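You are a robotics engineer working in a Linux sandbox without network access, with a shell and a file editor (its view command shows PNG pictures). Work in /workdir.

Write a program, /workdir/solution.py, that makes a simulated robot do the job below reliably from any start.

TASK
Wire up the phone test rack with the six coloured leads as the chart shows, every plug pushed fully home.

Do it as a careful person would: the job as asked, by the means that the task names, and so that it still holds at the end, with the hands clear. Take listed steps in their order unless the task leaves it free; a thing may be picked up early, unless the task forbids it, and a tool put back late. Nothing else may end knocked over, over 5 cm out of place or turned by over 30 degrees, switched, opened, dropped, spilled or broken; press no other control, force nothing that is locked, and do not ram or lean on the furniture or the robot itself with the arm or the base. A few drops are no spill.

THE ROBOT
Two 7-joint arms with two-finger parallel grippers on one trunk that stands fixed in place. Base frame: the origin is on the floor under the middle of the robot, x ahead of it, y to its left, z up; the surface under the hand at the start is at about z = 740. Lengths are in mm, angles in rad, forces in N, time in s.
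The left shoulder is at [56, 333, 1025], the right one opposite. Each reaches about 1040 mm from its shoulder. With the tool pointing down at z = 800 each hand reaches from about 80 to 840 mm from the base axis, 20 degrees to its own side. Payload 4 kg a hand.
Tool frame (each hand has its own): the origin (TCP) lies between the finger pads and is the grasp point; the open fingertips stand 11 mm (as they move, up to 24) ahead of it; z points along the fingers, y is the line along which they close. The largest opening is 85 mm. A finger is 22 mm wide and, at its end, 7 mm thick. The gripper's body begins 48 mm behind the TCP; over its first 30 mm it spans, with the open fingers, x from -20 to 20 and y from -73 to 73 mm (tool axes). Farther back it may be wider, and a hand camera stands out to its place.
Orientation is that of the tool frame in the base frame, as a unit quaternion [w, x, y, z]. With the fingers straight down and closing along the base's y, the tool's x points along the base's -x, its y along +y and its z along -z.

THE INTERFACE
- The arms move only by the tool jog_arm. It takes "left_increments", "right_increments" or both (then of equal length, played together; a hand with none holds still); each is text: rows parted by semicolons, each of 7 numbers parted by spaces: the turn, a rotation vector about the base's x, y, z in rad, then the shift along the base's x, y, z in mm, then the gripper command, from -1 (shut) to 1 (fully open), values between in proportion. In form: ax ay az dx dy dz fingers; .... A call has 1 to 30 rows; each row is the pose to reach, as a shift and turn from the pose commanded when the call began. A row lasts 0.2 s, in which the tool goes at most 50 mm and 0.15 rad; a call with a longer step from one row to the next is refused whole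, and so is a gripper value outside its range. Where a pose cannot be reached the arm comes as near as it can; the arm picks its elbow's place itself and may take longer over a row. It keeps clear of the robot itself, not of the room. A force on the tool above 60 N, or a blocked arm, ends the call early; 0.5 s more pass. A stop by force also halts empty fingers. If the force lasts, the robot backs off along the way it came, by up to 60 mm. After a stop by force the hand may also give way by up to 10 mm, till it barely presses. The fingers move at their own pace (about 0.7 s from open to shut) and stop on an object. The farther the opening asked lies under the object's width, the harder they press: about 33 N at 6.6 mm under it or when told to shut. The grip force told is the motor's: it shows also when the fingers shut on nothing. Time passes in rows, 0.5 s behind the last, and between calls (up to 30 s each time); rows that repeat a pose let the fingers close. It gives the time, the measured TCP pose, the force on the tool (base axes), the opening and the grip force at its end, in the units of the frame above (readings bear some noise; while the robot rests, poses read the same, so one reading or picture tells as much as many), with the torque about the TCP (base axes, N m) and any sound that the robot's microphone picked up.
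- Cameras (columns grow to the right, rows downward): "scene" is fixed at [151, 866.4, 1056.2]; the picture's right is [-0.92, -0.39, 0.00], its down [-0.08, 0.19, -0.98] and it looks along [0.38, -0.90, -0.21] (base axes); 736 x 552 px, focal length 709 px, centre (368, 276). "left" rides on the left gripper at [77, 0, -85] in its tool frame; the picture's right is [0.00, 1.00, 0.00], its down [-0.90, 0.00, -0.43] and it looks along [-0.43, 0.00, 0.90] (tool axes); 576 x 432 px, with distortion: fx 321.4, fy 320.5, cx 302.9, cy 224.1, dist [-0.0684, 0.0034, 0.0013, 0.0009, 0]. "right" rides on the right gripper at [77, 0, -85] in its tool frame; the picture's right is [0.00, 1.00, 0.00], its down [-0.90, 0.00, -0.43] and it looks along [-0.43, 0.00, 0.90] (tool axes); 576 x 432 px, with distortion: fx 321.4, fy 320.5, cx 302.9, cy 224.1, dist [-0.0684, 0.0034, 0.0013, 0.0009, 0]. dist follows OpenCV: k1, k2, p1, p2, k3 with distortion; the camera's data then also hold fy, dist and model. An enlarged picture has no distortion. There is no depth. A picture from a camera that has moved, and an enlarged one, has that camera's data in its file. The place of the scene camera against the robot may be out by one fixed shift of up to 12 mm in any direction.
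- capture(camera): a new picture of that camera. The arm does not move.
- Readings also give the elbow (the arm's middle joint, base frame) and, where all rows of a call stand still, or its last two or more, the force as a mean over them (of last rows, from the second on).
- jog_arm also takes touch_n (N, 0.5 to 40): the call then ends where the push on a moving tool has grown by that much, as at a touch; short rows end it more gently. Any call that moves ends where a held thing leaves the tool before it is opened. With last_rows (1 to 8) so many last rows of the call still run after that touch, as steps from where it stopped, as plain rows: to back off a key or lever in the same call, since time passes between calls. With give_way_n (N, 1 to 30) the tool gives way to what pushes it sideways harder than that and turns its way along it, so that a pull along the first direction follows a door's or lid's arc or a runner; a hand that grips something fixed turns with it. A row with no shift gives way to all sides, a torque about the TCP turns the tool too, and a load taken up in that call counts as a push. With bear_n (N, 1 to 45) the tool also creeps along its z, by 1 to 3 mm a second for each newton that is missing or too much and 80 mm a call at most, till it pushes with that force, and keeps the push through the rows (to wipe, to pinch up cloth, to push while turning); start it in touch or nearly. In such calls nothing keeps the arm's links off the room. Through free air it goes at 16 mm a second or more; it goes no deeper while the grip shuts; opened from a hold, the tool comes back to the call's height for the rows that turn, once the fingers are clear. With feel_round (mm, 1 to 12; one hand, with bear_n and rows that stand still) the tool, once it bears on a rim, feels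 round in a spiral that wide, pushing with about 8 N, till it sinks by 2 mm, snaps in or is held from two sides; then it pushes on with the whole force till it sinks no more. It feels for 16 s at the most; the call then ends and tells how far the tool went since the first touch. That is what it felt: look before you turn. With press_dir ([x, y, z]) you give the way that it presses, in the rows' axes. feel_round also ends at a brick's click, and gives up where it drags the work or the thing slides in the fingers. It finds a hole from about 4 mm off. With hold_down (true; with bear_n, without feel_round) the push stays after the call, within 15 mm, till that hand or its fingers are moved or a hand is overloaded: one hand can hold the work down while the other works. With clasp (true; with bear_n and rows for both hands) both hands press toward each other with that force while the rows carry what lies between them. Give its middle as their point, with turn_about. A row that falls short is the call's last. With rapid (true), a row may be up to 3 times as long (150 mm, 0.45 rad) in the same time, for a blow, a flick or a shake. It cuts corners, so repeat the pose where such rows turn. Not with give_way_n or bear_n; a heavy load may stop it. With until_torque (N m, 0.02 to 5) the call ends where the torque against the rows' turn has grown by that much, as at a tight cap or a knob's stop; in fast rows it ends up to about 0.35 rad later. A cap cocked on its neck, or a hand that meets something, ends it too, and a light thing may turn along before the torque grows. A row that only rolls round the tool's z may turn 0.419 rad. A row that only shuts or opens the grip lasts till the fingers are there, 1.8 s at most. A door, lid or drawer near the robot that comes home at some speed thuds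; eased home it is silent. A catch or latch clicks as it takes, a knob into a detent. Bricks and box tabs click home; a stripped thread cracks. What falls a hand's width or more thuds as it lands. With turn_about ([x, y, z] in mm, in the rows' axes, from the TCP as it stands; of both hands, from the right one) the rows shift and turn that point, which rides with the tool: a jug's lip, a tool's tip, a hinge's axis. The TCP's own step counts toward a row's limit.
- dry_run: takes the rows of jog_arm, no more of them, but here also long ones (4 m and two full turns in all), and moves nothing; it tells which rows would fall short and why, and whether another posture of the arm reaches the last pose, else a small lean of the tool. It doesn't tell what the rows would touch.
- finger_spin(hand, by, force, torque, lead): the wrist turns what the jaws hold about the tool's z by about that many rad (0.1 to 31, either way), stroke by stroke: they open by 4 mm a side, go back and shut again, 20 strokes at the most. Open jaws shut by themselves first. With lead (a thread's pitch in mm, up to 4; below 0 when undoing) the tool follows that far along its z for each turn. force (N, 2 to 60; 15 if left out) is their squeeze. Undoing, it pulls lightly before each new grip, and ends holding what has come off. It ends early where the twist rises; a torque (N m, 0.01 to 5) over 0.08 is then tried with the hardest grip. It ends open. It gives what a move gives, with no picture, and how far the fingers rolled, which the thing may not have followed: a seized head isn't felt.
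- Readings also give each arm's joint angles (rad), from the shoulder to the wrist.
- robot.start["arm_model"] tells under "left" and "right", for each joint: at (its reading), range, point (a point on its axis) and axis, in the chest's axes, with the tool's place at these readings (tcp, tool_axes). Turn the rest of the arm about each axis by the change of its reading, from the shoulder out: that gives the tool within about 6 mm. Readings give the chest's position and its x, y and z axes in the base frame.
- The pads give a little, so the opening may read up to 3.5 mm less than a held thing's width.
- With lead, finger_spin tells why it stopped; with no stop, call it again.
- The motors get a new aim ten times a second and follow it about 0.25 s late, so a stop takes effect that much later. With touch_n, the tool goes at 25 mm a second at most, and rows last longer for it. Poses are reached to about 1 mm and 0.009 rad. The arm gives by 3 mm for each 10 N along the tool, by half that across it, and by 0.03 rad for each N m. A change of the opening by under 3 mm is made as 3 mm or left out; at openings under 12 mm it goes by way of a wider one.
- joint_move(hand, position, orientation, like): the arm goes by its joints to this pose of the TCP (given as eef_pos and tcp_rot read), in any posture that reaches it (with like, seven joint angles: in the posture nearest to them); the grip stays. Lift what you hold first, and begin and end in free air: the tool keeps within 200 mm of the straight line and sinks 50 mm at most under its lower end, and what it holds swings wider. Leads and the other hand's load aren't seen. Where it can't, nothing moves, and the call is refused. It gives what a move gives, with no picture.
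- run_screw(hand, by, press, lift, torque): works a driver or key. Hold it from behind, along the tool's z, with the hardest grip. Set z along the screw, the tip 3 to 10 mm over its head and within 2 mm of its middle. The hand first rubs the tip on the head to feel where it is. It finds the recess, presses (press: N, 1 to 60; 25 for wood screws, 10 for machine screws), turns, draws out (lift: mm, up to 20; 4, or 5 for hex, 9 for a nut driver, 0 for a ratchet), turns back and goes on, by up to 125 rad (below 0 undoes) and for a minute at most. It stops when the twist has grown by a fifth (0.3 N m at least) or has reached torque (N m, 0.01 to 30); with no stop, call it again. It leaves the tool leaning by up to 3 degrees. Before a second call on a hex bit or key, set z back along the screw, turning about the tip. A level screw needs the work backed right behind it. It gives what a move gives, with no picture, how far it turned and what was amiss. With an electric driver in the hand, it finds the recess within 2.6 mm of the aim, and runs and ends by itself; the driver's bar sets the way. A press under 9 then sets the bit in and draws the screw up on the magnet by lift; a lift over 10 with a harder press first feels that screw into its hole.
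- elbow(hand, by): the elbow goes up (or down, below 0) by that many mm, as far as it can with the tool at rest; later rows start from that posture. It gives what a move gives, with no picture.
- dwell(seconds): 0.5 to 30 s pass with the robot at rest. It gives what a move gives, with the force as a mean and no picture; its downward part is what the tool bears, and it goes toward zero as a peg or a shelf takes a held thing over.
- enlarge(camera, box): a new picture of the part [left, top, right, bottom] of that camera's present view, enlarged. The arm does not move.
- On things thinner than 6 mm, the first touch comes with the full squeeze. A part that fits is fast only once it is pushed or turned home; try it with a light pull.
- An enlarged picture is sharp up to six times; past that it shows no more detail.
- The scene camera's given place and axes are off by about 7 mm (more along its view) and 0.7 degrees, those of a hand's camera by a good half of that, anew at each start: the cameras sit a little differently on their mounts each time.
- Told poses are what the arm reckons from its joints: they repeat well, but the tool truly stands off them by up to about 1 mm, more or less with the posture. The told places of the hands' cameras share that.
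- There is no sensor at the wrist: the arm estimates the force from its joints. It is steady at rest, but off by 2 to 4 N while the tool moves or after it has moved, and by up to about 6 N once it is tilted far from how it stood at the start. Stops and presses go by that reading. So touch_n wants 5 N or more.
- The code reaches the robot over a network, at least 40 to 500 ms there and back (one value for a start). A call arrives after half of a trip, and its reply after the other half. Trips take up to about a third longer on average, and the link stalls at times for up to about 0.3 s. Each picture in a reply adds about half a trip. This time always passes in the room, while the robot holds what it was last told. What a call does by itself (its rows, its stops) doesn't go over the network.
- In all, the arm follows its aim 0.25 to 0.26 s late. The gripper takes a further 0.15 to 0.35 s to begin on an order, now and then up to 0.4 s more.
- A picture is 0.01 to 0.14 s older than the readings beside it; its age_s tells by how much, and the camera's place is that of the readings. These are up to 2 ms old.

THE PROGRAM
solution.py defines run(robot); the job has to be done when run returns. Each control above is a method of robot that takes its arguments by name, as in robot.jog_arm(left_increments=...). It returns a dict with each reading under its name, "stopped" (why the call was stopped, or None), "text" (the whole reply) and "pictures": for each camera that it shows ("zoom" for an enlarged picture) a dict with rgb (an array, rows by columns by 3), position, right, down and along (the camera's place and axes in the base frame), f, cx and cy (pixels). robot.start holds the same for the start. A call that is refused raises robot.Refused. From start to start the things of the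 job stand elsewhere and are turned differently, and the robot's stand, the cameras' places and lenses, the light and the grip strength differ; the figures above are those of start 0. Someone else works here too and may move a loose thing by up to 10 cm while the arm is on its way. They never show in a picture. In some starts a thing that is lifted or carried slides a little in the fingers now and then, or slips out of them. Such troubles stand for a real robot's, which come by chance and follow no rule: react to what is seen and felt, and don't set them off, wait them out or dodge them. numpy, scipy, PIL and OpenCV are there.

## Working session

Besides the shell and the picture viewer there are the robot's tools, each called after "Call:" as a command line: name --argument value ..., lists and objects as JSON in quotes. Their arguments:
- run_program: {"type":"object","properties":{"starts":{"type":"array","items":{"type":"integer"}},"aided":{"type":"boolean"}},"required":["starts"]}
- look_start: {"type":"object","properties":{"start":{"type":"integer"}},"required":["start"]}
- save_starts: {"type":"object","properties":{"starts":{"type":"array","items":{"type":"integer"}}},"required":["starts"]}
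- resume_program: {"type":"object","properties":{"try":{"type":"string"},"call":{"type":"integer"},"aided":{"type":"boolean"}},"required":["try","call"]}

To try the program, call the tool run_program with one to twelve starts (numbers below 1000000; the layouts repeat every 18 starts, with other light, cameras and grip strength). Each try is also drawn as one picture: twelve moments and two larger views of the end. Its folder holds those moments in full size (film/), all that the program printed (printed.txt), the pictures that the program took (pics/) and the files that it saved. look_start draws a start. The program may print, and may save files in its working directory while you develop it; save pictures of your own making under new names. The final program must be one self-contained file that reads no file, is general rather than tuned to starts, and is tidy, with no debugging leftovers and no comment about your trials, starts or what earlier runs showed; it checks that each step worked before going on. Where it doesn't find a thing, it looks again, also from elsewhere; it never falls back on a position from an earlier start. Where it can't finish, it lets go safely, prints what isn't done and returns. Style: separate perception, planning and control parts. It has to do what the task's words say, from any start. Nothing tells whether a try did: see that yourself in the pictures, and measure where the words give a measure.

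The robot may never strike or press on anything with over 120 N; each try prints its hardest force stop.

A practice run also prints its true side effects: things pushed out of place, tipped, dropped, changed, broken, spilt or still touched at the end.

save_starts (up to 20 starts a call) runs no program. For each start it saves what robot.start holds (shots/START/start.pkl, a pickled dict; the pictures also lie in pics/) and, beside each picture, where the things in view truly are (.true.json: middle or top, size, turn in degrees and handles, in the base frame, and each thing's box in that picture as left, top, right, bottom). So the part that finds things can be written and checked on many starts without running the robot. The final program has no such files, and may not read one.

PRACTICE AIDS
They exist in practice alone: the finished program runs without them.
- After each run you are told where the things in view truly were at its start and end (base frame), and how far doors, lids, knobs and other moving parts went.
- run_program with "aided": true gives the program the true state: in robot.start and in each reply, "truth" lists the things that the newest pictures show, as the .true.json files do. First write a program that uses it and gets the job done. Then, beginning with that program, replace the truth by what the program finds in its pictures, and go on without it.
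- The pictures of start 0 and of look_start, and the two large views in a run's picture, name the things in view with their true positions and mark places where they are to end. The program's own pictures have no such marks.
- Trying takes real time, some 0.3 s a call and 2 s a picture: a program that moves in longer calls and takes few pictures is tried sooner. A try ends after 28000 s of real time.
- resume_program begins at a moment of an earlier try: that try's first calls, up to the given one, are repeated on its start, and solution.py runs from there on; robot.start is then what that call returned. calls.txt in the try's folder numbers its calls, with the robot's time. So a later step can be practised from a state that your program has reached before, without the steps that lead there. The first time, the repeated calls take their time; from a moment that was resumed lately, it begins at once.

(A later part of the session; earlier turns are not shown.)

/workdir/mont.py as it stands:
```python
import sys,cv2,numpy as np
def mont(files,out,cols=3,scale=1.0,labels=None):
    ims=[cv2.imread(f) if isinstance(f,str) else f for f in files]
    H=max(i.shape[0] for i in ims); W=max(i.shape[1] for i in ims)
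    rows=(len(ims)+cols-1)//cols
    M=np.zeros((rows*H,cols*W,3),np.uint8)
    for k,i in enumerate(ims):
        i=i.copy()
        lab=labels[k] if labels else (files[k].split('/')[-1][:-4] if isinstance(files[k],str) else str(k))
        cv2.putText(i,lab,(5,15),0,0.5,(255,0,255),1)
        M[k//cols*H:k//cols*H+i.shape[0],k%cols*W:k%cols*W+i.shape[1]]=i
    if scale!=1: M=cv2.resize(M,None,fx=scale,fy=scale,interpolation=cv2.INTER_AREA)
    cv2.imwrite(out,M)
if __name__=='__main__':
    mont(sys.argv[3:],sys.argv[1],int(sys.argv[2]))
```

View /workdir/v/a.png

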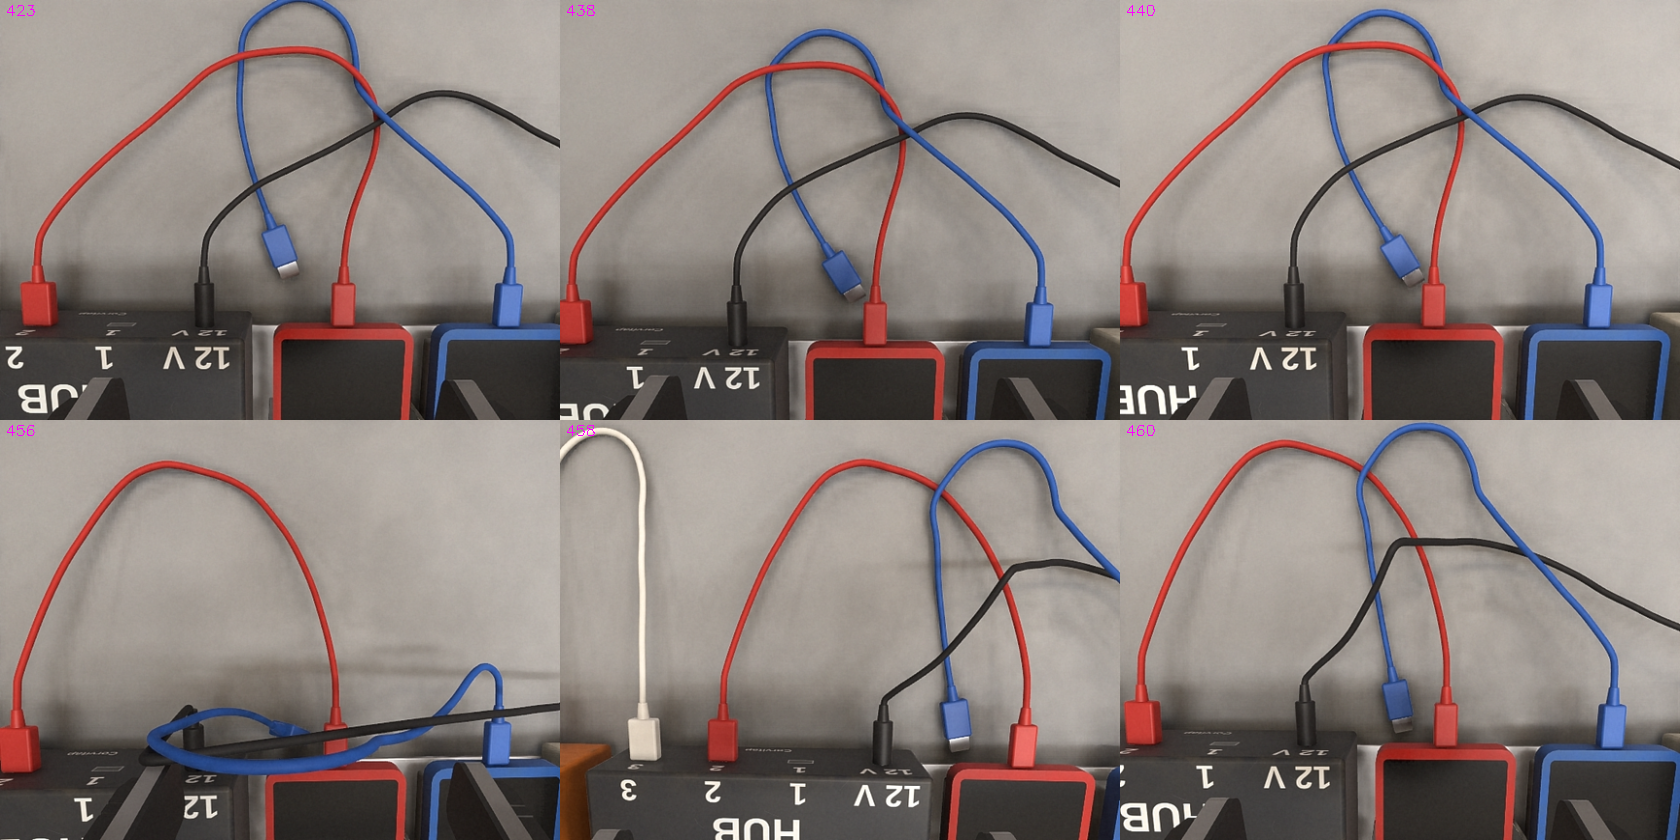

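```bash
cd /workdir && cmp solution.py keep/solution_044.py && wc -l solution.py && ls && ls src && sed -n 1,140p solution.py
```

```text
1568 solution.py
base0.py
brief.py
build.py
cal.pkl
cal4035.py
cal5044.py
cal8071.py
close.pkl
dev.py
dev_a.py
dev_cal.py
dev_sur.py
ed.py
ex1.py
ex2.py
ex3.py
ex4.py
ex5.py
fk.py
gaps.py
keep
last.py
lib.py
lib_old.py
mont.py
mounts.pkl
odd.py
off.py
pick.py
pics
post.py
pushes.py
runs
shim.py
shots
show.py
solution.py
src
start0
t1.py
t10.py
t11.py
t12.py
t13.py
t14.py
t15.py
t16.py
t17.py
t18.py
t19.py
t2.py
t3.py
t4.py
t5.py
t6.py
t7.py
t8.py
t9.py
v
viz.py
a_geometry.py
b_model.py
c_views.py
d_rack.py
e_leads.py
m_planning.py
p_control.py
r_job.py
"""Wires up the phone test rack: six leads, twelve plugs, each pushed home until it snaps.

Parts: the model of the job, perception, planning, control, and the job itself (run).
Lengths are in mm, angles in rad, forces in N.
"""
from contextlib import suppress
from dataclasses import dataclass, replace
from functools import cache, cached_property
from itertools import combinations, permutations

import cv2
import numpy as np
from scipy.optimize import least_squares
from scipy.spatial.transform import Rotation

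# ======================================================================================
# Model: geometry helpers, the rack, the plugs, the chart and the gripper
# ======================================================================================

UP = np.array([0.0, 0.0, 1.0])


def unit(v):
    return v / np.linalg.norm(v, axis=-1, keepdims=True)


def rot(vector):
    return Rotation.from_rotvec(vector).as_matrix()


def rotvec(matrix):
    return Rotation.from_matrix(matrix).as_rotvec()


def heading(yaw, pitch=0.0):
    """Axes (forward, left, up) of a thing that points along yaw, with its nose raised by pitch."""
    return rot([0, 0, yaw]) @ rot([0, -pitch, 0])


def wrap(angle):
    return (angle + np.pi) % (2 * np.pi) - np.pi


def block(xs, ys, zs):
    """All points of a grid."""
    return np.stack(np.meshgrid(xs, ys, zs, indexing="ij"), -1).reshape(-1, 3).astype(float)


@dataclass(eq=False)
class Pose:
    p: np.ndarray
    R: np.ndarray

    def __call__(self, points):
        return np.asarray(points, float) @ self.R.T + self.p

    def __matmul__(self, other):
        return Pose(self(other.p), self.R @ other.R)

    def inverse(self):
        return Pose(-self.R.T @ self.p, self.R.T)

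    def shifted(self, shift):
        return Pose(self.p + shift, self.R)

    def nudged(self, change):
        """This pose shifted by change[:3] and turned by change[3:], both in its own axes."""
        return self @ Pose(np.asarray(change[:3], float), rot(change[3:]))

    def is_near(self, other):
        return np.linalg.norm(self.p - other.p) < 20 and np.linalg.norm(rotvec(self.R @ other.R.T)) < 0.1

    @property
    def yaw(self):
        return np.arctan2(self.R[1, 0], self.R[0, 0])

    @property
    def pitch(self):
        return np.arcsin(np.clip(self.R[2, 0], -1, 1))


def between(start, goal, share):
    """The pose at this share of the straight way from start to goal."""
    return Pose(start.p + share * (goal.p - start.p), rot(share * rotvec(goal.R @ start.R.T)) @ start.R)


# Rack frame: the origin lies in the devices' common front plane, at the height of the sockets;
# x goes into the devices, y to the left, z up.
BENCH_Z = 740.0
BENCH_FRONT = -289.0
SOCKET_HEIGHT = 45.0
DEVICES = {  # left edge, right edge, depth, top
    "supply": (382, 309, 122, 49), "blue phone": (293, 220, 143, 8), "red phone": (203, 130, 143, 8),
    "hub": (111, -72, 90, 27), "meter": (-86, -178, 78, 51), "jig": (-193, -292, 120, 24),
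    "speaker": (-307, -386, 80, 90),
}
SOCKETS = {  # place along the rack, kind of plug
    "supply": (345.3, "barrel"), "blue phone": (255.2, "slim"), "red phone": (165.2, "slim"),
    "hub 12 V": (89.2, "barrel"), "hub 1": (43.1, "wide"), "hub 2": (-2.0, "wide"), "hub 3": (-47.1, "wide"),
    "meter in": (-108.1, "slim"), "meter out": (-154.1, "wide"), "jig USB": (-217.0, "slim"),
    "jig audio": (-265.0, "jack"), "speaker": (-344.8, "jack"),
}
CHART = {
    "black": ("supply", "hub 12 V"), "blue": ("blue phone", "hub 1"), "red": ("red phone", "hub 2"),
    "white": ("hub 3", "meter in"), "yellow": ("meter out", "jig USB"), "green": ("jig audio", "speaker"),
}


@dataclass(frozen=True)
class Kind:
    """A kind of plug. Plug frame: origin on the axis at the body's front, x towards the metal nose."""
    width: float
    height: float
    round: bool
    nose: tuple      # length, width and height of the metal part
    mouth: tuple     # inner width and height of its socket's rim

    @property
    def tipped(self):
        """This kind as it is when it has rolled onto its narrow side."""
        return replace(self, width=self.height, height=self.width)

    @property
    def on_side(self):
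        return self.height > self.width


KINDS = {
    "wide": Kind(16.0, 9.2, False, (9.0, 12.0, 4.5), (13.3, 5.8)),
    "slim": Kind(12.5, 8.3, False, (7.0, 8.4, 3.0), (9.7, 3.7)),
    "barrel": Kind(11.0, 11.0, True, (9.0, 5.5, 5.5), (6.7, 6.7)),
    "jack": Kind(9.0, 9.0, True, (13.0, 3.5, 3.5), (4.6, 4.6)),
}
CORD = Kind(9.0, 3.6, True, (0, 0, 0), (0, 0))      # a stretch of cord, with room for its bends
RIM_WIDTH = 0.6
BODY_LENGTH = 24.0
SLEEVE_END = -33.0      # the tapered sleeve runs from the body's back to here
CORD_RADIUS = 1.8
```

Call:
run_program --starts '[42114,43123,44132,45141,46150,47159]'

```text
start 42114: the program ran to its end; ended at 579 s after 372 calls; force stops 0; side effects: none; picture: runs/045_start42114/film.png
truly, at the start (base frame, mm): black lead middle [384.0, 287.0, 742.0]; black barrel plug middle [491.0, 267.0, 745.0], turned -114.0 degrees; black barrel plug middle [470.0, 219.0, 745.0], turned -114.0 degrees; blue lead middle [433.0, 48.0, 742.0]; blue slim plug middle [502.0, 131.0, 744.0], turned -54.0 degrees; blue wide plug middle [533.0, 90.0, 744.0], turned -53.0 degrees; red lead middle [384.0, -57.0, 742.0]; red slim plug middle [461.0, 18.0, 744.0], turned -62.0 degrees; red wide plug middle [489.0, -26.0, 744.0], turned -59.0 degrees; white lead middle [331.0, -111.0, 743.0]; white wide plug middle [439.0, -76.0, 745.0], turned -86.0 degrees; white slim plug middle [431.0, -127.0, 744.0], turned -83.0 degrees; yellow lead middle [419.0, -266.0, 742.0]; yellow wide plug middle [496.0, -189.0, 744.0], turned -59.0 degrees; yellow slim plug middle [522.0, -234.0, 744.0], turned -59.0 degrees; green lead middle [402.0, -380.0, 742.0]
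truly, at the end (base frame, mm): black lead middle [482.0, 154.0, 768.0]; black barrel plug middle [562.0, 282.0, 785.0], turned -90.0 degrees; black barrel plug middle [562.0, 26.0, 785.0], turned -90.0 degrees; blue lead middle [473.0, 86.0, 763.0]; blue slim plug middle [561.0, 192.0, 785.0], turned -90.0 degrees; blue wide plug middle [562.0, -20.0, 785.0], turned -90.0 degrees; red lead middle [467.0, 4.0, 764.0]; red slim plug middle [561.0, 102.0, 785.0], turned -90.0 degrees; red wide plug middle [562.0, -65.0, 785.0], turned -90.0 degrees; white lead middle [468.0, -108.0, 765.0]; white wide plug middle [562.0, -110.0, 785.0], turned -90.0 degrees; white slim plug middle [561.0, -171.0, 785.0], turned -90.0 degrees; yellow lead middle [459.0, -250.0, 764.0]; yellow wide plug middle [562.0, -217.0, 785.0], turned -90.0 degrees; yellow slim plug middle [561.0, -280.0, 785.0], turned -90.0 degrees; green lead middle [459.0, -370.0, 764.0]
All twelve plugs are home.

start 43123: the program ran to its end; ended at 563 s after 376 calls; force stops 0; side effects: none; picture: runs/045_start43123/film.png
truly, at the start (base frame, mm): black lead middle [380.0, 95.0, 743.0]; black barrel plug middle [490.0, 118.0, 745.0], turned -92.0 degrees; black barrel plug middle [483.0, 65.0, 745.0], turned -91.0 degrees; blue lead middle [449.0, 51.0, 742.0]; blue slim plug middle [556.0, 66.0, 744.0], turned -96.0 degrees; blue wide plug middle [552.0, 14.0, 744.0], turned -96.0 degrees; red lead middle [422.0, -56.0, 742.0]; red slim plug middle [530.0, -56.0, 744.0], turned -104.0 degrees; red wide plug middle [519.0, -107.0, 744.0], turned -104.0 degrees; white lead middle [442.0, -185.0, 742.0]; white wide plug middle [551.0, -180.0, 744.0], turned -101.0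 degrees; white slim plug middle [540.0, -231.0, 744.0], turned -101.0 degrees; yellow lead middle [427.0, -363.0, 743.0]; yellow wide plug middle [513.0, -293.0, 744.0], turned -61.0 degrees; yellow slim plug middle [530.0, -341.0, 744.0], turned -65.0 degrees; green lead middle [409.0, -424.0, 743.0]
truly, at the end (base frame, mm): black lead middle [532.0, 104.0, 769.0]; black barrel plug middle [612.0, 232.0, 785.0], turned -90.0 degrees; black barrel plug middle [612.0, -24.0, 786.0], turned -90.0 degrees; blue lead middle [523.0, 37.0, 763.0]; blue slim plug middle [611.0, 142.0, 785.0], turned -90.0 degrees; blue wide plug middle [612.0, -70.0, 785.0], turned -90.0 degrees; red lead middle [515.0, -32.0, 763.0]; red slim plug middle [611.0, 52.0, 785.0], turned -90.0 degrees; red wide plug middle [612.0, -115.0, 785.0], turned -90.0 degrees; white lead middle [509.0, -192.0, 764.0]; white wide plug middle [612.0, -160.0, 785.0], turned -90.0 degrees; white slim plug middle [611.0, -221.0, 785.0], turned -90.0 degrees; yellow lead middle [513.0, -322.0, 766.0]; yellow wide plug middle [612.0, -267.0, 785.0], turned -90.0 degrees; yellow slim plug middle [611.0, -330.0, 785.0], turned -90.0 degrees; green lead middle [510.0, -407.0, 765.0]
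All twelve plugs are home.

start 44132: the program ran to its end; ended at 549 s after 357 calls; force stops 0; side effects: none; picture: runs/045_start44132/film.png
truly, at the start (base frame, mm): black lead middle [474.0, 300.0, 742.0]; black barrel plug middle [583.0, 307.0, 745.0], turned -100.0 degrees; black barrel plug middle [574.0, 256.0, 745.0], turned -100.0 degrees; blue lead middle [533.0, 139.0, 742.0]; blue slim plug middle [637.0, 165.0, 744.0], turned -90.0 degrees; blue wide plug middle [639.0, 113.0, 744.0], turned -90.0 degrees; red lead middle [472.0, 38.0, 742.0]; red slim plug middle [576.0, 64.0, 744.0], turned -90.0 degrees; red wide plug middle [578.0, 12.0, 744.0], turned -90.0 degrees; white lead middle [475.0, -82.0, 742.0]; white wide plug middle [581.0, -55.0, 744.0], turned -89.0 degrees; white slim plug middle [580.0, -107.0, 744.0], turned -89.0 degrees; yellow lead middle [492.0, -180.0, 742.0]; yellow wide plug middle [597.0, -154.0, 744.0], turned -90.0 degrees; yellow slim plug middle [596.0, -206.0, 744.0], turned -90.0 degrees; green lead middle [395.0, -257.0, 741.0]
truly, at the end (base frame, mm): black lead middle [582.0, 204.0, 768.0]; black barrel plug middle [662.0, 332.0, 785.0], turned -90.0 degrees; black barrel plug middle [662.0, 76.0, 785.0], turned -90.0 degrees; blue lead middle [573.0, 136.0, 765.0]; blue slim plug middle [661.0, 242.0, 785.0], turned -90.0 degrees; blue wide plug middle [662.0, 30.0, 785.0], turned -90.0 degrees; red lead middle [566.0, 68.0, 763.0]; red slim plug middle [661.0, 152.0, 785.0], turned -90.0 degrees; red wide plug middle [662.0, -15.0, 785.0], turned -90.0 degrees; white lead middle [559.0, -91.0, 764.0]; white wide plug middle [662.0, -60.0, 785.0], turned -90.0 degrees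; white slim plug middle [661.0, -121.0, 785.0], turned -90.0 degrees; yellow lead middle [559.0, -200.0, 764.0]; yellow wide plug middle [662.0, -167.0, 785.0], turned -90.0 degrees; yellow slim plug middle [661.0, -230.0, 785.0], turned -90.0 degrees; green lead middle [559.0, -319.0, 764.0]
All twelve plugs are home.

start 45141: the program ran to its end; ended at 642 s after 359 calls; force stops 0; side effects: none; picture: runs/045_start45141/film.png
truly, at the start (base frame, mm): black lead middle [430.0, 238.0, 742.0]; black barrel plug middle [539.0, 242.0, 745.0], turned -102.0 degrees; black barrel plug middle [528.0, 191.0, 745.0], turned -102.0 degrees; blue lead middle [339.0, 7.0, 742.0]; blue slim plug middle [443.0, 35.0, 744.0], turned -89.0 degrees; blue wide plug middle [445.0, -17.0, 744.0], turned -89.0 degrees; red lead middle [450.0, -4.0, 743.0]; red slim plug middle [525.0, 71.0, 744.0], turned -105.0 degrees; red wide plug middle [512.0, 21.0, 744.0], turned -105.0 degrees; white lead middle [387.0, -121.0, 742.0]; white wide plug middle [495.0, -105.0, 744.0], turned -95.0 degrees; white slim plug middle [489.0, -157.0, 744.0], turned -95.0 degrees; yellow lead middle [416.0, -227.0, 743.0]; yellow wide plug middle [530.0, -208.0, 744.0], turned -92.0 degrees; yellow slim plug middle [510.0, -260.0, 744.0], turned -85.0 degrees; green lead middle [336.0, -276.0, 742.0]
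truly, at the end (base frame, mm): black lead middle [483.0, 154.0, 763.0]; black barrel plug middle [562.0, 282.0, 785.0], turned -90.0 degrees; black barrel plug middle [562.0, 26.0, 785.0], turned -90.0 degrees; blue lead middle [473.0, 84.0, 762.0]; blue slim plug middle [561.0, 192.0, 785.0], turned -90.0 degrees; blue wide plug middle [562.0, -19.0, 785.0], turned -90.0 degrees; red lead middle [481.0, -11.0, 764.0]; red slim plug middle [561.0, 102.0, 785.0], turned -90.0 degrees; red wide plug middle [562.0, -65.0, 785.0], turned -90.0 degrees; white lead middle [459.0, -142.0, 765.0]; white wide plug middle [562.0, -110.0, 785.0], turned -90.0 degrees; white slim plug middle [561.0, -171.0, 785.0], turned -90.0 degrees; yellow lead middle [464.0, -273.0, 766.0]; yellow wide plug middle [562.0, -217.0, 785.0], turned -90.0 degrees; yellow slim plug middle [561.0, -280.0, 785.0], turned -90.0 degrees; green lead middle [460.0, -357.0, 765.0]
All twelve plugs are home.

start 46150: the program ran to its end; ended at 684 s after 417 calls; force stops 0; side effects: none; picture: runs/045_start46150/film.png
truly, at the start (base frame, mm): black lead middle [259.0, 223.0, 742.0]; black barrel plug middle [359.0, 266.0, 745.0], turned -81.0 degrees; black barrel plug middle [367.0, 215.0, 745.0], turned -81.0 degrees; blue lead middle [372.0, 291.0, 743.0]; blue slim plug middle [479.0, 289.0, 744.0], turned -108.0 degrees; blue wide plug middle [464.0, 239.0, 744.0], turned -108.0 degrees; red lead middle [352.0, 91.0, 742.0]; red slim plug middle [452.0, 134.0, 744.0], turned -79.0 degrees; red wide plug middle [460.0, 85.0, 744.0], turned -83.0 degrees; white lead middle [319.0, 49.0, 743.0]; white wide plug middle [426.0, 21.0, 744.0], turned -117.0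 degrees; white slim plug middle [398.0, -23.0, 744.0], turned -119.0 degrees; yellow lead middle [303.0, -128.0, 742.0]; yellow wide plug middle [411.0, -113.0, 744.0], turned -96.0 degrees; yellow slim plug middle [404.0, -165.0, 744.0], turned -96.0 degrees; green lead middle [337.0, -291.0, 742.0]
truly, at the end (base frame, mm): black lead middle [433.0, 256.0, 769.0]; black barrel plug middle [512.0, 382.0, 785.0], turned -90.0 degrees; black barrel plug middle [512.0, 126.0, 785.0], turned -90.0 degrees; blue lead middle [422.0, 185.0, 765.0]; blue slim plug middle [511.0, 292.0, 785.0], turned -90.0 degrees; blue wide plug middle [512.0, 80.0, 785.0], turned -90.0 degrees; red lead middle [415.0, 119.0, 763.0]; red slim plug middle [511.0, 202.0, 785.0], turned -89.0 degrees; red wide plug middle [512.0, 35.0, 785.0], turned -91.0 degrees; white lead middle [409.0, -42.0, 765.0]; white wide plug middle [512.0, -10.0, 785.0], turned -90.0 degrees; white slim plug middle [511.0, -71.0, 785.0], turned -90.0 degrees; yellow lead middle [409.0, -150.0, 764.0]; yellow wide plug middle [512.0, -117.0, 785.0], turned -90.0 degrees; yellow slim plug middle [511.0, -180.0, 785.0], turned -90.0 degrees; green lead middle [409.0, -269.0, 764.0]
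All twelve plugs are home.

start 47159: the program ran to its end; ended at 554 s after 354 calls; force stops 0; side effects: none; picture: runs/045_start47159/film.png
truly, at the start (base frame, mm): black lead middle [417.0, 295.0, 744.0]; black barrel plug middle [507.0, 355.0, 745.0], turned -68.0 degrees; black barrel plug middle [525.0, 308.0, 746.0], turned -78.0 degrees; blue lead middle [453.0, 263.0, 742.0]; blue slim plug middle [561.0, 257.0, 744.0], turned -107.0 degrees; blue wide plug middle [546.0, 207.0, 744.0], turned -100.0 degrees; red lead middle [467.0, 125.0, 742.0]; red slim plug middle [567.0, 164.0, 744.0], turned -82.0 degrees; red wide plug middle [575.0, 113.0, 744.0], turned -82.0 degrees; white lead middle [423.0, -61.0, 742.0]; white wide plug middle [519.0, -7.0, 744.0], turned -76.0 degrees; white slim plug middle [530.0, -58.0, 744.0], turned -77.0 degrees; yellow lead middle [443.0, -99.0, 744.0]; yellow wide plug middle [549.0, -133.0, 744.0], turned -120.0 degrees; yellow slim plug middle [517.0, -175.0, 744.0], turned -119.0 degrees; green lead middle [480.0, -257.0, 742.0]
truly, at the end (base frame, mm): black lead middle [532.0, 253.0, 768.0]; black barrel plug middle [612.0, 382.0, 785.0], turned -90.0 degrees; black barrel plug middle [612.0, 126.0, 785.0], turned -90.0 degrees; blue lead middle [522.0, 186.0, 765.0]; blue slim plug middle [611.0, 292.0, 785.0], turned -90.0 degrees; blue wide plug middle [612.0, 80.0, 785.0], turned -90.0 degrees; red lead middle [516.0, 119.0, 763.0]; red slim plug middle [611.0, 202.0, 785.0], turned -90.0 degrees; red wide plug middle [612.0, 35.0, 785.0], turned -90.0 degrees; white lead middle [509.0, -42.0, 764.0]; white wide plug middle [612.0, -10.0, 785.0], turned -90.0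 degrees; white slim plug middle [611.0, -71.0, 785.0], turned -90.0 degrees; yellow lead middle [509.0, -150.0, 764.0]; yellow wide plug middle [612.0, -117.0, 785.0], turned -89.0 degrees; yellow slim plug middle [611.0, -180.0, 785.0], turned -90.0 degrees; green lead middle [509.0, -269.0, 764.0]
All twelve plugs are home.
```

```bash
cd /workdir && cat last.py && python last.py 045; ls runs/045_start42114
```

```text
import cv2,glob,sys
from mont import mont
ims=[];labs=[]
for a in sys.argv[1:]:
  for d in sorted(glob.glob(f'runs/{a}*')):
    f=sorted(glob.glob(d+'/pics/*_zoom.png'))[-1]
    ims.append(cv2.resize(cv2.imread(f),(400,300),interpolation=cv2.INTER_AREA)); labs.append(d.split('start')[1])
mont(ims,'v/a.png',4,1,labs)
calls.txt
film
film.png
pics
printed.txt
solution.py
```

View /workdir/v/a.png

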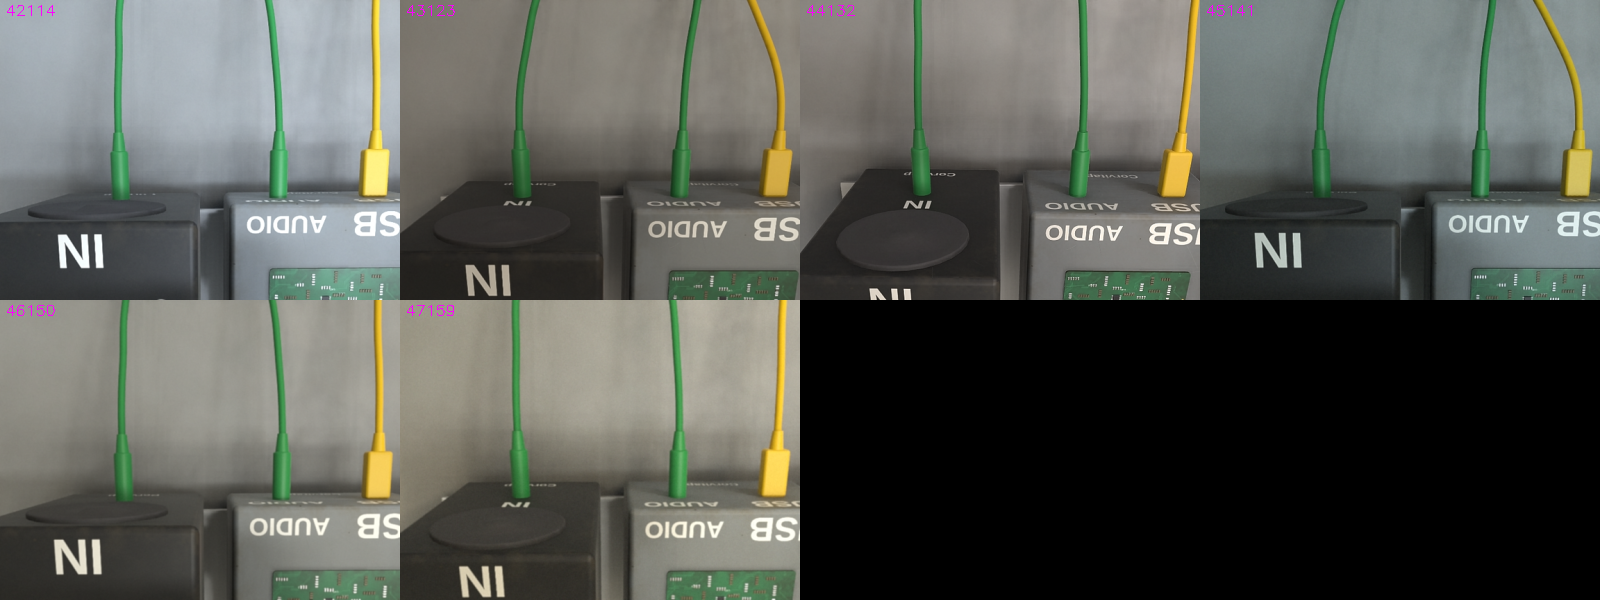

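```bash
cd /workdir && sed -n 1,6p runs/045_start46150/calls.txt | cut -c1-400; echo ...; sed -n 100,135p runs/045_start46150/calls.txt | cut -c1-300; echo; cat odd.py; for d in runs/044_* runs/045_*; do echo $d $(wc -l < $d/calls.txt) $(cat $d/printed.txt | tr '\n' ' '); done
```

```text
1 8.6 s joint_move
2 18.6 s joint_move
3 21.2 s jog_arm
4 25.3 s joint_move
5 35.3 s joint_move
6 37.8 s jog_arm
...
100 180.1 s jog_arm
101 182.1 s jog_arm
102 183.8 s jog_arm
103 186.1 s jog_arm
104 187.2 s jog_arm
105 187.4 s enlarge
106 188.9 s jog_arm
107 190.0 s jog_arm
108 191.7 s jog_arm
109 193.2 s jog_arm
110 194.7 s jog_arm
111 196.2 s jog_arm
112 198.1 s jog_arm
113 199.6 s jog_arm
114 200.7 s jog_arm
115 202.9 s jog_arm
116 203.1 s enlarge
117 207.3 s jog_arm
118 208.7 s jog_arm
119 208.9 s enlarge
120 210.8 s jog_arm
121 213.7 s jog_arm
122 214.9 s jog_arm
123 216.2 s jog_arm
124 217.9 s jog_arm
125 219.7 s jog_arm
126 222.0 s jog_arm
127 224.3 s jog_arm
128 225.5 s jog_arm
129 225.7 s enlarge
130 227.2 s jog_arm
131 228.3 s jog_arm
132 230.4 s jog_arm
133 231.9 s jog_arm
134 233.4 s jog_arm
135 234.9 s jog_arm

# only the unusual picks of runs
import sys,re,subprocess,glob,os
ds=[os.path.basename(d) for a in sys.argv[1:] for d in sorted(glob.glob(f'runs/{a}*'))]
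for l in subprocess.run(['python','brief.py',*ds],capture_output=True,text=True).stdout.splitlines():
    if l.startswith('=='): print(l); continue
    if 'calibrated' in l:
        if l.count('calibrated')!=2 or max(float(x) for x in re.findall(r'calibrated \d+ (\S+)',l))>0.6: print(l)
        continue
    odd='SNAP' not in l or re.search(r'!|FEEL|ASIDE|TUG|NOAPP|SNAP@(33|38|45)',l) or l.count('SNAP')>1
    h=re.search(r' h(\d\S+)',l)
    if h and float(h[1])<0.5 and 'hub 12' not in l: odd=True
    marks=[m for m in re.findall(r'\[\d+ [a-zA-Z0-9 ]+? (\d\.\d+) (\S+)\]',l) if float(m[0])<0.6 or float(m[1])<-1.2]
    if odd or marks: print(l.replace(' .',''))
runs/044_start30006 362 All twelve plugs are home.
runs/044_start31015 365 All twelve plugs are home.
runs/044_start32024 389 All twelve plugs are home.
runs/044_start33033 380 All twelve plugs are home.
runs/044_start34042 369 All twelve plugs are home.
runs/044_start35051 372 All twelve plugs are home.
runs/044_start36060 369 All twelve plugs are home.
runs/044_start37069 360 All twelve plugs are home.
runs/044_start38078 503 All twelve plugs are home.
runs/044_start39087 356 All twelve plugs are home.
runs/044_start40096 376 All twelve plugs are home.
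runs/044_start41105 384 All twelve plugs are home.
runs/045_start42114 372 All twelve plugs are home.
runs/045_start43123 376 All twelve plugs are home.
runs/045_start44132 357 All twelve plugs are home.
runs/045_start45141 359 All twelve plugs are home.
runs/045_start46150 417 All twelve plugs are home.
runs/045_start47159 354 All twelve plugs are home.
```

```bash
cd /workdir && cat src/p_control.py
```

```text
# ======================================================================================
# Control
# ======================================================================================

class Rig:
    """The robot, its latest readings and its two hands."""

    def __init__(self, robot):
        self.robot = robot
        self.readings = robot.start
        self.snapped = False
        self.hands = {name: Hand(self, name) for name in ("left", "right")}

    def call(self, control, **arguments):
        self.readings = getattr(self.robot, control)(**arguments)
        self.snapped |= "snap" in str(self.readings.get("heard"))
        trace(self, control, arguments)  #dbg
        if self.readings.get("heard") or (self.readings["stopped"] and "as was asked" not in self.readings["stopped"]): say("  !", self.readings.get("heard"), str(self.readings["stopped"])[:150])  #dbg
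        return self.readings


class Hand:
    """One arm with its gripper and camera."""

    def __init__(self, rig, name):
        self.rig, self.name = rig, name
        self.asked_opening = FULL_OPENING
        self.mount = np.zeros(6)
        self.rack = None
        self.failed = []      # grasps (rack frame) that the arm fell short of, or that caught nothing
        self.lens = View(rig.robot.start["pictures"][name])
        self.camera_seat = self.pose.inverse() @ self.lens.told

    def reading(self, key):
        return np.array(self.rig.readings[f"{self.name}_{key}"], float)

    @property
    def pose(self):
        w, x, y, z = self.reading("tcp_rot")
        return Pose(self.reading("eef_pos"), Rotation.from_quat([x, y, z, w]).as_matrix())

    @property
    def opening(self):
        return float(self.reading("grip_width"))

    @property
    def height(self):
        """How far the fingertips are above the bench."""
        return self.pose([0, 0, fingertip_reach(self.opening)])[2] - BENCH_Z

    def play(self, rows, **options):
        """Plays rows of (turn, shift) with the opening last asked."""
        fingers = np.clip(2 * self.asked_opening / FULL_OPENING - 1, -1, 1)
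        text = ";".join(" ".join(f"{value:.4f}" for value in (*row, fingers)) for row in rows)
        return self.rig.call("jog_arm", **{self.name + "_increments": text}, **options)

    def move(self, *path, step=35.0, opening=None, **options):
        """Goes through the poses on straight lines. Returns why it didn't get there, or None."""
        if opening is not None:
            self.asked_opening = opening
        poses, last = [], self.pose
        for goal in path:
            shift, turn = goal.p - last.p, rotvec(goal.R @ last.R.T)
            count = int(max(1, np.ceil(np.linalg.norm(shift) / step), np.ceil(np.linalg.norm(turn) / 0.1)))
            poses += [between(last, goal, k / count) for k in range(1, count + 1)]
            last = goal
        if "touch_n" not in options:
            poses.append(last)
        for first in range(0, len(poses), 30):
            start = self.pose
            rows = [np.r_[rotvec(pose.R @ start.R.T), pose.p - start.p] for pose in poses[first:first + 30]]
            stopped = self.play(rows, **options)["stopped"]
            if stopped:
                return stopped
        return "fell short" if np.linalg.norm(self.pose.p - last.p) > 8 else None

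    def grip(self, opening):
        self.asked_opening = opening
        self.play([np.zeros(6)] * 3)

    def look(self, points=None):
        """A picture from this hand, enlarged to the part that shows the given points."""
        width, height = self.lens.rgb.shape[1::-1]
        low, high = np.zeros(2), np.array([width, height], float)
        if points is not None:
            uv = self.lens.project(np.reshape(points, (-1, 3)), (self.pose @ self.camera_seat).nudged(self.mount))
            half = high * np.clip((np.ptp(uv, axis=0) / high).max(), 1 / 6, 1) / 2
            middle = np.clip((uv.min(axis=0) + uv.max(axis=0)) / 2, half, high - half)
            low, high = middle - half, middle + half
        reply = self.rig.robot.enlarge(camera=self.name, box=[int(round(value)) for value in (*low, *high)])
        view = View(reply["pictures"]["zoom"], self.mount)
        view.tool, view.opening = view.told @ self.camera_seat.inverse(), self.opening
        view.hand = self  #dbg
        return view

    def go(self, place, lean=LEAN, **options):
        """Takes the TCP straight to a place in the rack's frame."""
        return self.move(self.rack @ Pose(np.array(place, float), tool_axes(np.eye(3), lean)), **options)


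PARKING = {"left": 345.0, "right": -320.0}
CALIBRATION_SPOTS = {"left": (45.0, 300.0), "right": (-100.0, -290.0)}


def set_posture(hand):
    """Turns the wrist over while it is stretched out, so that the hand can turn far both ways with the elbow up."""
    pose = Pose(np.array([510, np.copysign(280, SHOULDERS[hand.name][1]), 1015]), tool_axes(np.eye(3), 0.7))
    x, y, z, w = Rotation.from_matrix(pose.R).as_quat()
    wrists = [[0.6, 0.27, 2.4], [0.6 - np.pi, -0.27, 2.4 - np.pi]]
    if hand.reading("joint angles")[6] < 0:      # partly turned over already
        hand.move(pose)
        wrists = wrists[1:]
    for wrist in wrists:
        with suppress(hand.rig.robot.Refused):
            hand.rig.call("joint_move", hand=hand.name, position=pose.p.tolist(), orientation=[w, x, y, z],
                          like=[-0.3, 0.05, -0.5, 2.2, *wrist])


def tuck_elbow(hand):
    """Raises an elbow that has swung out beyond the rack's end."""
    elbow, shoulder = np.abs(hand.rack.inverse()([hand.reading("elbow"), SHOULDERS[hand.name]])[:, 1])
    if elbow > max(440, shoulder + 50):
        with suppress(hand.rig.robot.Refused):
            hand.rig.call("elbow", hand=hand.name, by=60)


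def park(hand):
    hand.go([0, PARKING[hand.name], 170], lean=0.0)


def locate_rack(hands):
    """The rack's rough pose from the first pictures, else from further ones, or None."""
    views = [hand.lens for hand in hands]
    for side, lean in ((200, 0.3), (260, 0.6), (160, 0.0)):
        rack = find_rack(views)
        if rack is not None:
            return rack
        for hand in reversed(hands):
            place = np.array([470, np.copysign(side, SHOULDERS[hand.name][1]), 1060])
            hand.move(Pose(place, tool_axes(np.eye(3), lean)))
            views.append(hand.look())
    return find_rack(views)


def sight_fingertips(hand, along):
    """Sightings of the fingertips that held against two different backgrounds, or none."""
    earlier = []
    hand.go([-85, along, 110], opening=50.0)
    for back, shift in ((-85, 0), (-85, 17), (-110, -25), (-140, 0), (-85, -40), (-170, 30), (-200, 0)):
        hand.go([back, along + shift, 20])
        view = hand.look(hand.pose([finger_corner(side, 76.0) + [0, 0, 5] for side in (-1, 1)]))
        corners = find_finger_corners(view)
        if corners is None:
            continue
        if any(all(np.linalg.norm(corners[side] - other[side]) < 2 for side in corners) for other in earlier):
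            return [(view, uv, finger_corner(side, view.opening), False) for side, uv in corners.items()]
        earlier.append(corners)
    return []


def calibrate(hand, aside):
    """Finds how the hand's camera sits and where this arm reckons the rack to be. Returns whether it did.
    aside shifts the places that it looks from."""
    inner, outer = np.add(CALIBRATION_SPOTS[hand.name], aside)
    sightings = sight_fingertips(hand, inner)
    if not sightings:
        return False
    hand.asked_opening = FULL_OPENING
    reach, sockets_seen = (25, 30), 0
    for back, along, up, half in ((-110, inner, 110, 110), (-45, inner, 65, 80), (-45, outer, 65, 85)):
        hand.go([back, along, up])
        view = hand.look(hand.rack([[0, along - half, 0], [0, along + half, 0]]))
        for name in SOCKETS:
            place = find_socket(view, hand.rack, name, socket_place(name), reach)
            if place is not None:
                sightings.append((view, view.project(hand.rack(place)), socket_place(name), True))
                sockets_seen += 1
        hand.mount, hand.rack, miss = fit_mount_and_rack(sightings, hand.rack, hand.mount)
        if sockets_seen >= 2:
            reach = (8, 8)
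    say(hand.name, "calibrated", len(sightings), round(miss, 2), hand.rack.p, hand.mount[:3])  #dbg
    return sockets_seen >= 5 and miss < 1.0


def look_down(hand, place, half_width):
    """A picture from above a place (rack frame). A wrist that has turned back by itself is turned over anew."""
    pose = hand.rack @ plan_look_down(hand, place)
    hand.move(pose, opening=FULL_OPENING)
    if hand.reading("joint angles")[5] > 0:
        say(" * POSTURE", hand.reading("joint angles"))  #dbg
        set_posture(hand)
        hand.move(pose)
    return hand.look(hand.rack([np.add(place, [0, side * half_width, 0]) for side in (-1, 1)]))


CARRY_HEIGHT = 85.0     # of a carried plug above the bench: clear of the cords that hang from the rack
SNAG_FORCE = 12.0       # moves among the cords stop at this force


def surroundings(pose):
    """Points that frame a plug of this pose for a close picture."""
    return pose([[x, y, 0] for x in (-42, 16) for y in (-24, 24)])


def rise(hand):
    """Lifts the hand straight up till the fingertips are clear of all cords."""
    hand.move(hand.pose.shifted(UP * max(0.0, CARRY_HEIGHT - hand.height)), step=20)


def hover(hand, plug, approach):
    """Goes to where the approach to a plug begins. Returns whether it got there."""
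    grasp = grasp_for(plug, approach.lean, approach.turned)
    pose = hand.rack @ grasp.shifted(approach.offset + UP * 62)
    if not hand.move(pose.shifted(UP * 45), opening=45.0):
        tuck_elbow(hand)
        if not hand.move(pose):
            return True
    say(" * UNREACHED")  #dbg
    hand.failed.append(grasp)
    return False


def look_closely(hand, plug, kinds):
    """Measures a plug of one of these kinds on the bench under the hand. Returns it, or None if it isn't there."""
    thought = hand.rack @ plug.pose
    view = hand.look(surroundings(thought))
    guesses = [Plug(plug.colour, kind, thought.shifted(UP * (kind.height - plug.kind.height) / 2)) for kind in kinds]
    seen = max((fit_plug(view, guess, LYING) for guess in guesses), key=lambda fit: fit.match)
    keep(view, "near", seen)  #dbg
    say(" near", round(seen.match, 2), desc(thought.inverse() @ seen.pose))  #dbg
    seen.pose = hand.rack.inverse() @ seen.pose
    return seen if seen.match > 0.4 else None


def take(hand, plug, approach):
    """Comes down on a plug and shuts the fingers. Returns the plug's pose in the tool's frame and how far above
    the planned height the fingertips landed."""
    grasp = hand.rack @ grasp_for(plug, approach.lean, approach.turned)
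    over, offset = grasp.shifted(UP * (plug.kind.height + 2)), hand.rack.R @ approach.offset
    hand.grip(plug.kind.width + JAW_SLACK)
    if not hand.move(over.shifted(offset), over, step=12, touch_n=SNAG_FORCE):
        hand.move(over)
        hand.move(grasp, step=4, touch_n=6)
        if plug.kind == CORD and hand.pose.p[2] - grasp.p[2] < 3:      # a cord is caught only right on the bench
            hand.move(grasp.shifted(-TIP_CLEARANCE * UP))
        hand.grip(0.0)
    held = hand.pose.inverse() @ hand.rack @ plug.pose
    square = grasp.inverse() @ hand.rack @ Pose(plug.pose.p, heading(plug.pose.yaw, plug.pose.pitch))
    say(" take", hand.opening, hand.pose.p - grasp.p, hand.reading("ft_force"), hand.reading("joint angles"), hand.reading("elbow") - hand.rack.p)  #dbg
    return Pose(held.p * [1, 0, 1], square.R), hand.pose.p[2] - grasp.p[2]


def holds(hand, kind):
    return abs(hand.opening - kind.width) < 1.5


def withdraw(hand, approach):
    """Lifts the hand from the bench the way it came."""
    low = hand.pose.shifted(UP * 10)
    if approach.offset.any():
        hand.move(low, low.shifted(hand.rack.R @ approach.offset), step=12, touch_n=SNAG_FORCE)
    rise(hand)


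def lay_down(hand, held, kind, rest, lift):
    """Carries a held plug to a pose on the bench, lift above it, and lets it go; short of it, if something snags."""
    goal = (hand.rack @ rest @ held.inverse()).shifted(UP * 1.0)
    start = hand.pose.shifted(UP * max(0.0, goal.p[2] + lift - hand.pose.p[2]))
    if hand.move(start, goal.shifted(UP * lift), step=15, touch_n=SNAG_FORCE):
        hand.move(between(hand.pose, start, 0.3), step=10)
        goal = hand.pose.shifted(UP * (goal.p[2] - hand.pose.p[2]))
    hand.move(goal.shifted(UP * 8), step=15, touch_n=SNAG_FORCE)
    hand.move(goal, step=4, touch_n=6)
    hand.grip(kind.width + 10)


def topple(hand, kind, side):
    """Pushes a plug that stands on its narrow side between the open fingers over by its top."""
    say(" * TIP")  #dbg
    raised = hand.pose.shifted(UP * (kind.height - 6))
    hand.move(raised)
    hand.move(raised.nudged([0, side * 20, 0, 0, 0, 0]), step=5, touch_n=SNAG_FORCE)


def present(hand, held, name):
    """Brings a held plug before its socket and measures both in one picture. Returns the plug's pose in the
    tool's frame and the socket's pose, or None if the plug is gone from the fingers or has slid too far."""
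    colour, kind, place = socket_colour(name), socket_kind(name), socket_place(name)
    before = hand.rack @ Pose(place + [-36, 0, 0], np.eye(3)) @ held.inverse()
    above = before.shifted(UP * (CARRY_HEIGHT - SOCKET_HEIGHT))
    if hand.move(above, step=20) or hand.move(before, step=5, touch_n=SNAG_FORCE) or not holds(hand, kind):
        return None
    hand.move(before)
    thought = hand.pose @ held
    view = hand.look(np.vstack([surroundings(thought), hand.rack(place + [0, 0, 10])]))
    seen = fit_plug(view, Plug(colour, kind, thought), GRIPPED, gripped=True)
    keep(view, "held", seen)  #dbg
    found = find_socket(view, hand.rack, name, place, (3, 3))
    say(" held", round(seen.match, 2), desc(thought.inverse() @ seen.pose), hand.opening, "socket", None if found is None else found - place)  #dbg
    if seen.match > 0.45:
        held = view.tool.inverse() @ seen.pose
    socket = Pose(place if found is None else found, np.eye(3))
    return (held, hand.rack @ socket) if can_push(socket @ held.inverse(), kind) else None


PUSH_STEPS = (17, 21, 25, 29, 33, 38, 45)
SIDE_YIELD = 0.1        # mm by which a push gives way to each newton from the side


class Push:
    """A straight push into the rack. The arm sags under load, which would jam a plug, so each step also sets the
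    hand back on its line: the tool's pose, free along the socket's axis, in which the plug stands straight."""

    def __init__(self, hand, line):
        self.hand, self.line, self.inward = hand, line, hand.rack.R[:, 0]
        self.tip = np.array([0, 0, fingertip_reach(hand.opening)])
        self.corrections = np.zeros(6)

    @property
    def travel(self):
        """How far the fingertips are past their place in the line's pose."""
        return (self.hand.pose(self.tip) - self.line(self.tip)) @ self.inward

    def bear(self, force, row, **options):
        self.corrections += row
        self.hand.play([row] * 4, bear_n=force, press_dir=self.inward.tolist(), **options)
        say("  push", force, self.hand.rig.snapped, round(self.travel, 1), self.hand.rack.R.T @ (self.hand.pose(self.tip) - self.line(self.tip)), np.degrees(rotvec(self.hand.pose.R @ self.line.R.T)), self.hand.reading("ft_force"))  #dbg

    def press(self, force):
        pose = self.hand.pose
        turn = rotvec(self.line.R @ pose.R.T)
        astray = self.line(self.tip) - pose(self.tip) + SIDE_YIELD * self.hand.reading("ft_force")
        shift = astray - self.inward * (astray @ self.inward) - np.cross(turn, pose.R @ self.tip)
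        self.bear(force, np.r_[turn, shift])

    def ease(self):
        self.bear(3, -self.corrections)

    def drive_home(self):
        """Pushes harder step by step till the plug has snapped in and bottomed, or the fingers slide,
        then takes the load off."""
        for force in PUSH_STEPS:
            if self.travel > 3.0 or self.hand.rig.snapped and (self.travel > 0.2 or force > 25):
                break
            self.press(force)
        self.ease()


def insert(hand, held, socket, kind, feel):
    """Sets a held plug into its socket and pushes it home; with feel, it feels for the mouth if it meets the rim.
    Returns whether the plug's nose went in."""
    def tool_at(gap):
        return socket.nudged([-gap, 0, 0, 0, 0, 0]) @ held.inverse()

    def entered():
        return hand.rig.snapped or push.travel + kind.nose[0] > 1.1

    hand.rig.snapped = False
    push = Push(hand, tool_at(0.0))
    hand.move(tool_at(kind.nose[0] + 6), step=12)
    hand.move(tool_at(kind.nose[0] + 3))
    say("  before", desc(socket.inverse() @ hand.pose @ held))  #dbg
    hand.move(tool_at(0.0), step=2, touch_n=8)
    say("  touch", desc(socket.inverse() @ hand.pose @ held), round(push.travel + kind.nose[0], 1))  #dbg
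    push.press(12)
    if not entered() and push.travel + kind.nose[0] > -2.0:
        push.press(16)
        if feel and not entered():
            push.bear(14, np.zeros(6), feel_round=2.5)
            astray = (socket.inverse() @ hand.pose @ held).p * [0, 1, 1]
            if np.linalg.norm(astray) > 3.5 and not hand.rig.snapped:
                return False
            socket = socket.nudged([*astray, 0, 0, 0])
            push = Push(hand, tool_at(0.0))
    if not entered():
        push.ease()
        return False
    push.drive_home()
    return True


def back_off(hand):
    hand.move(hand.pose.shifted(-22 * hand.rack.R[:, 0]), step=10)
    rise(hand)


def let_go(hand, kind):
    hand.grip(kind.width + 12)
    hand.move(hand.pose.shifted(-2 * hand.rack.R[:, 0] + UP * 20), step=10)
    rise(hand)


def push_from_behind(hand, name, gap):
    """Shuts the fingers round the sleeve of a plug that stands out by gap, and pushes on the back of its body."""
    axes = tool_axes(np.eye(3), 0.0)
    tip = socket_place(name) + [-BODY_LENGTH - FINGER_WIDTH / 2, 0, -8]
    line = hand.rack @ Pose(tip - fingertip_reach(6.0) * axes[:, 2], axes)
    grasp = line.shifted(-(gap + 1.5) * hand.rack.R[:, 0])
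    hand.move(grasp.shifted(UP * 90), grasp.shifted(UP * 25), opening=16.0)
    if not hand.move(grasp, step=4, touch_n=8):
        hand.grip(0.0)
        hand.rig.snapped = False
        push = Push(hand, line)
        push.press(12)
        push.drive_home()
    let_go(hand, socket_kind(name))


def retire(hand):
    """Sets down whatever the hand still holds and takes the hand clear of the work."""
    if hand.asked_opening == 0 and hand.opening > 1:
        hand.move(hand.pose.shifted(UP * (4 - hand.height)), step=5, touch_n=6)
        hand.grip(hand.opening + 10)
    rise(hand)
    park(hand)
```

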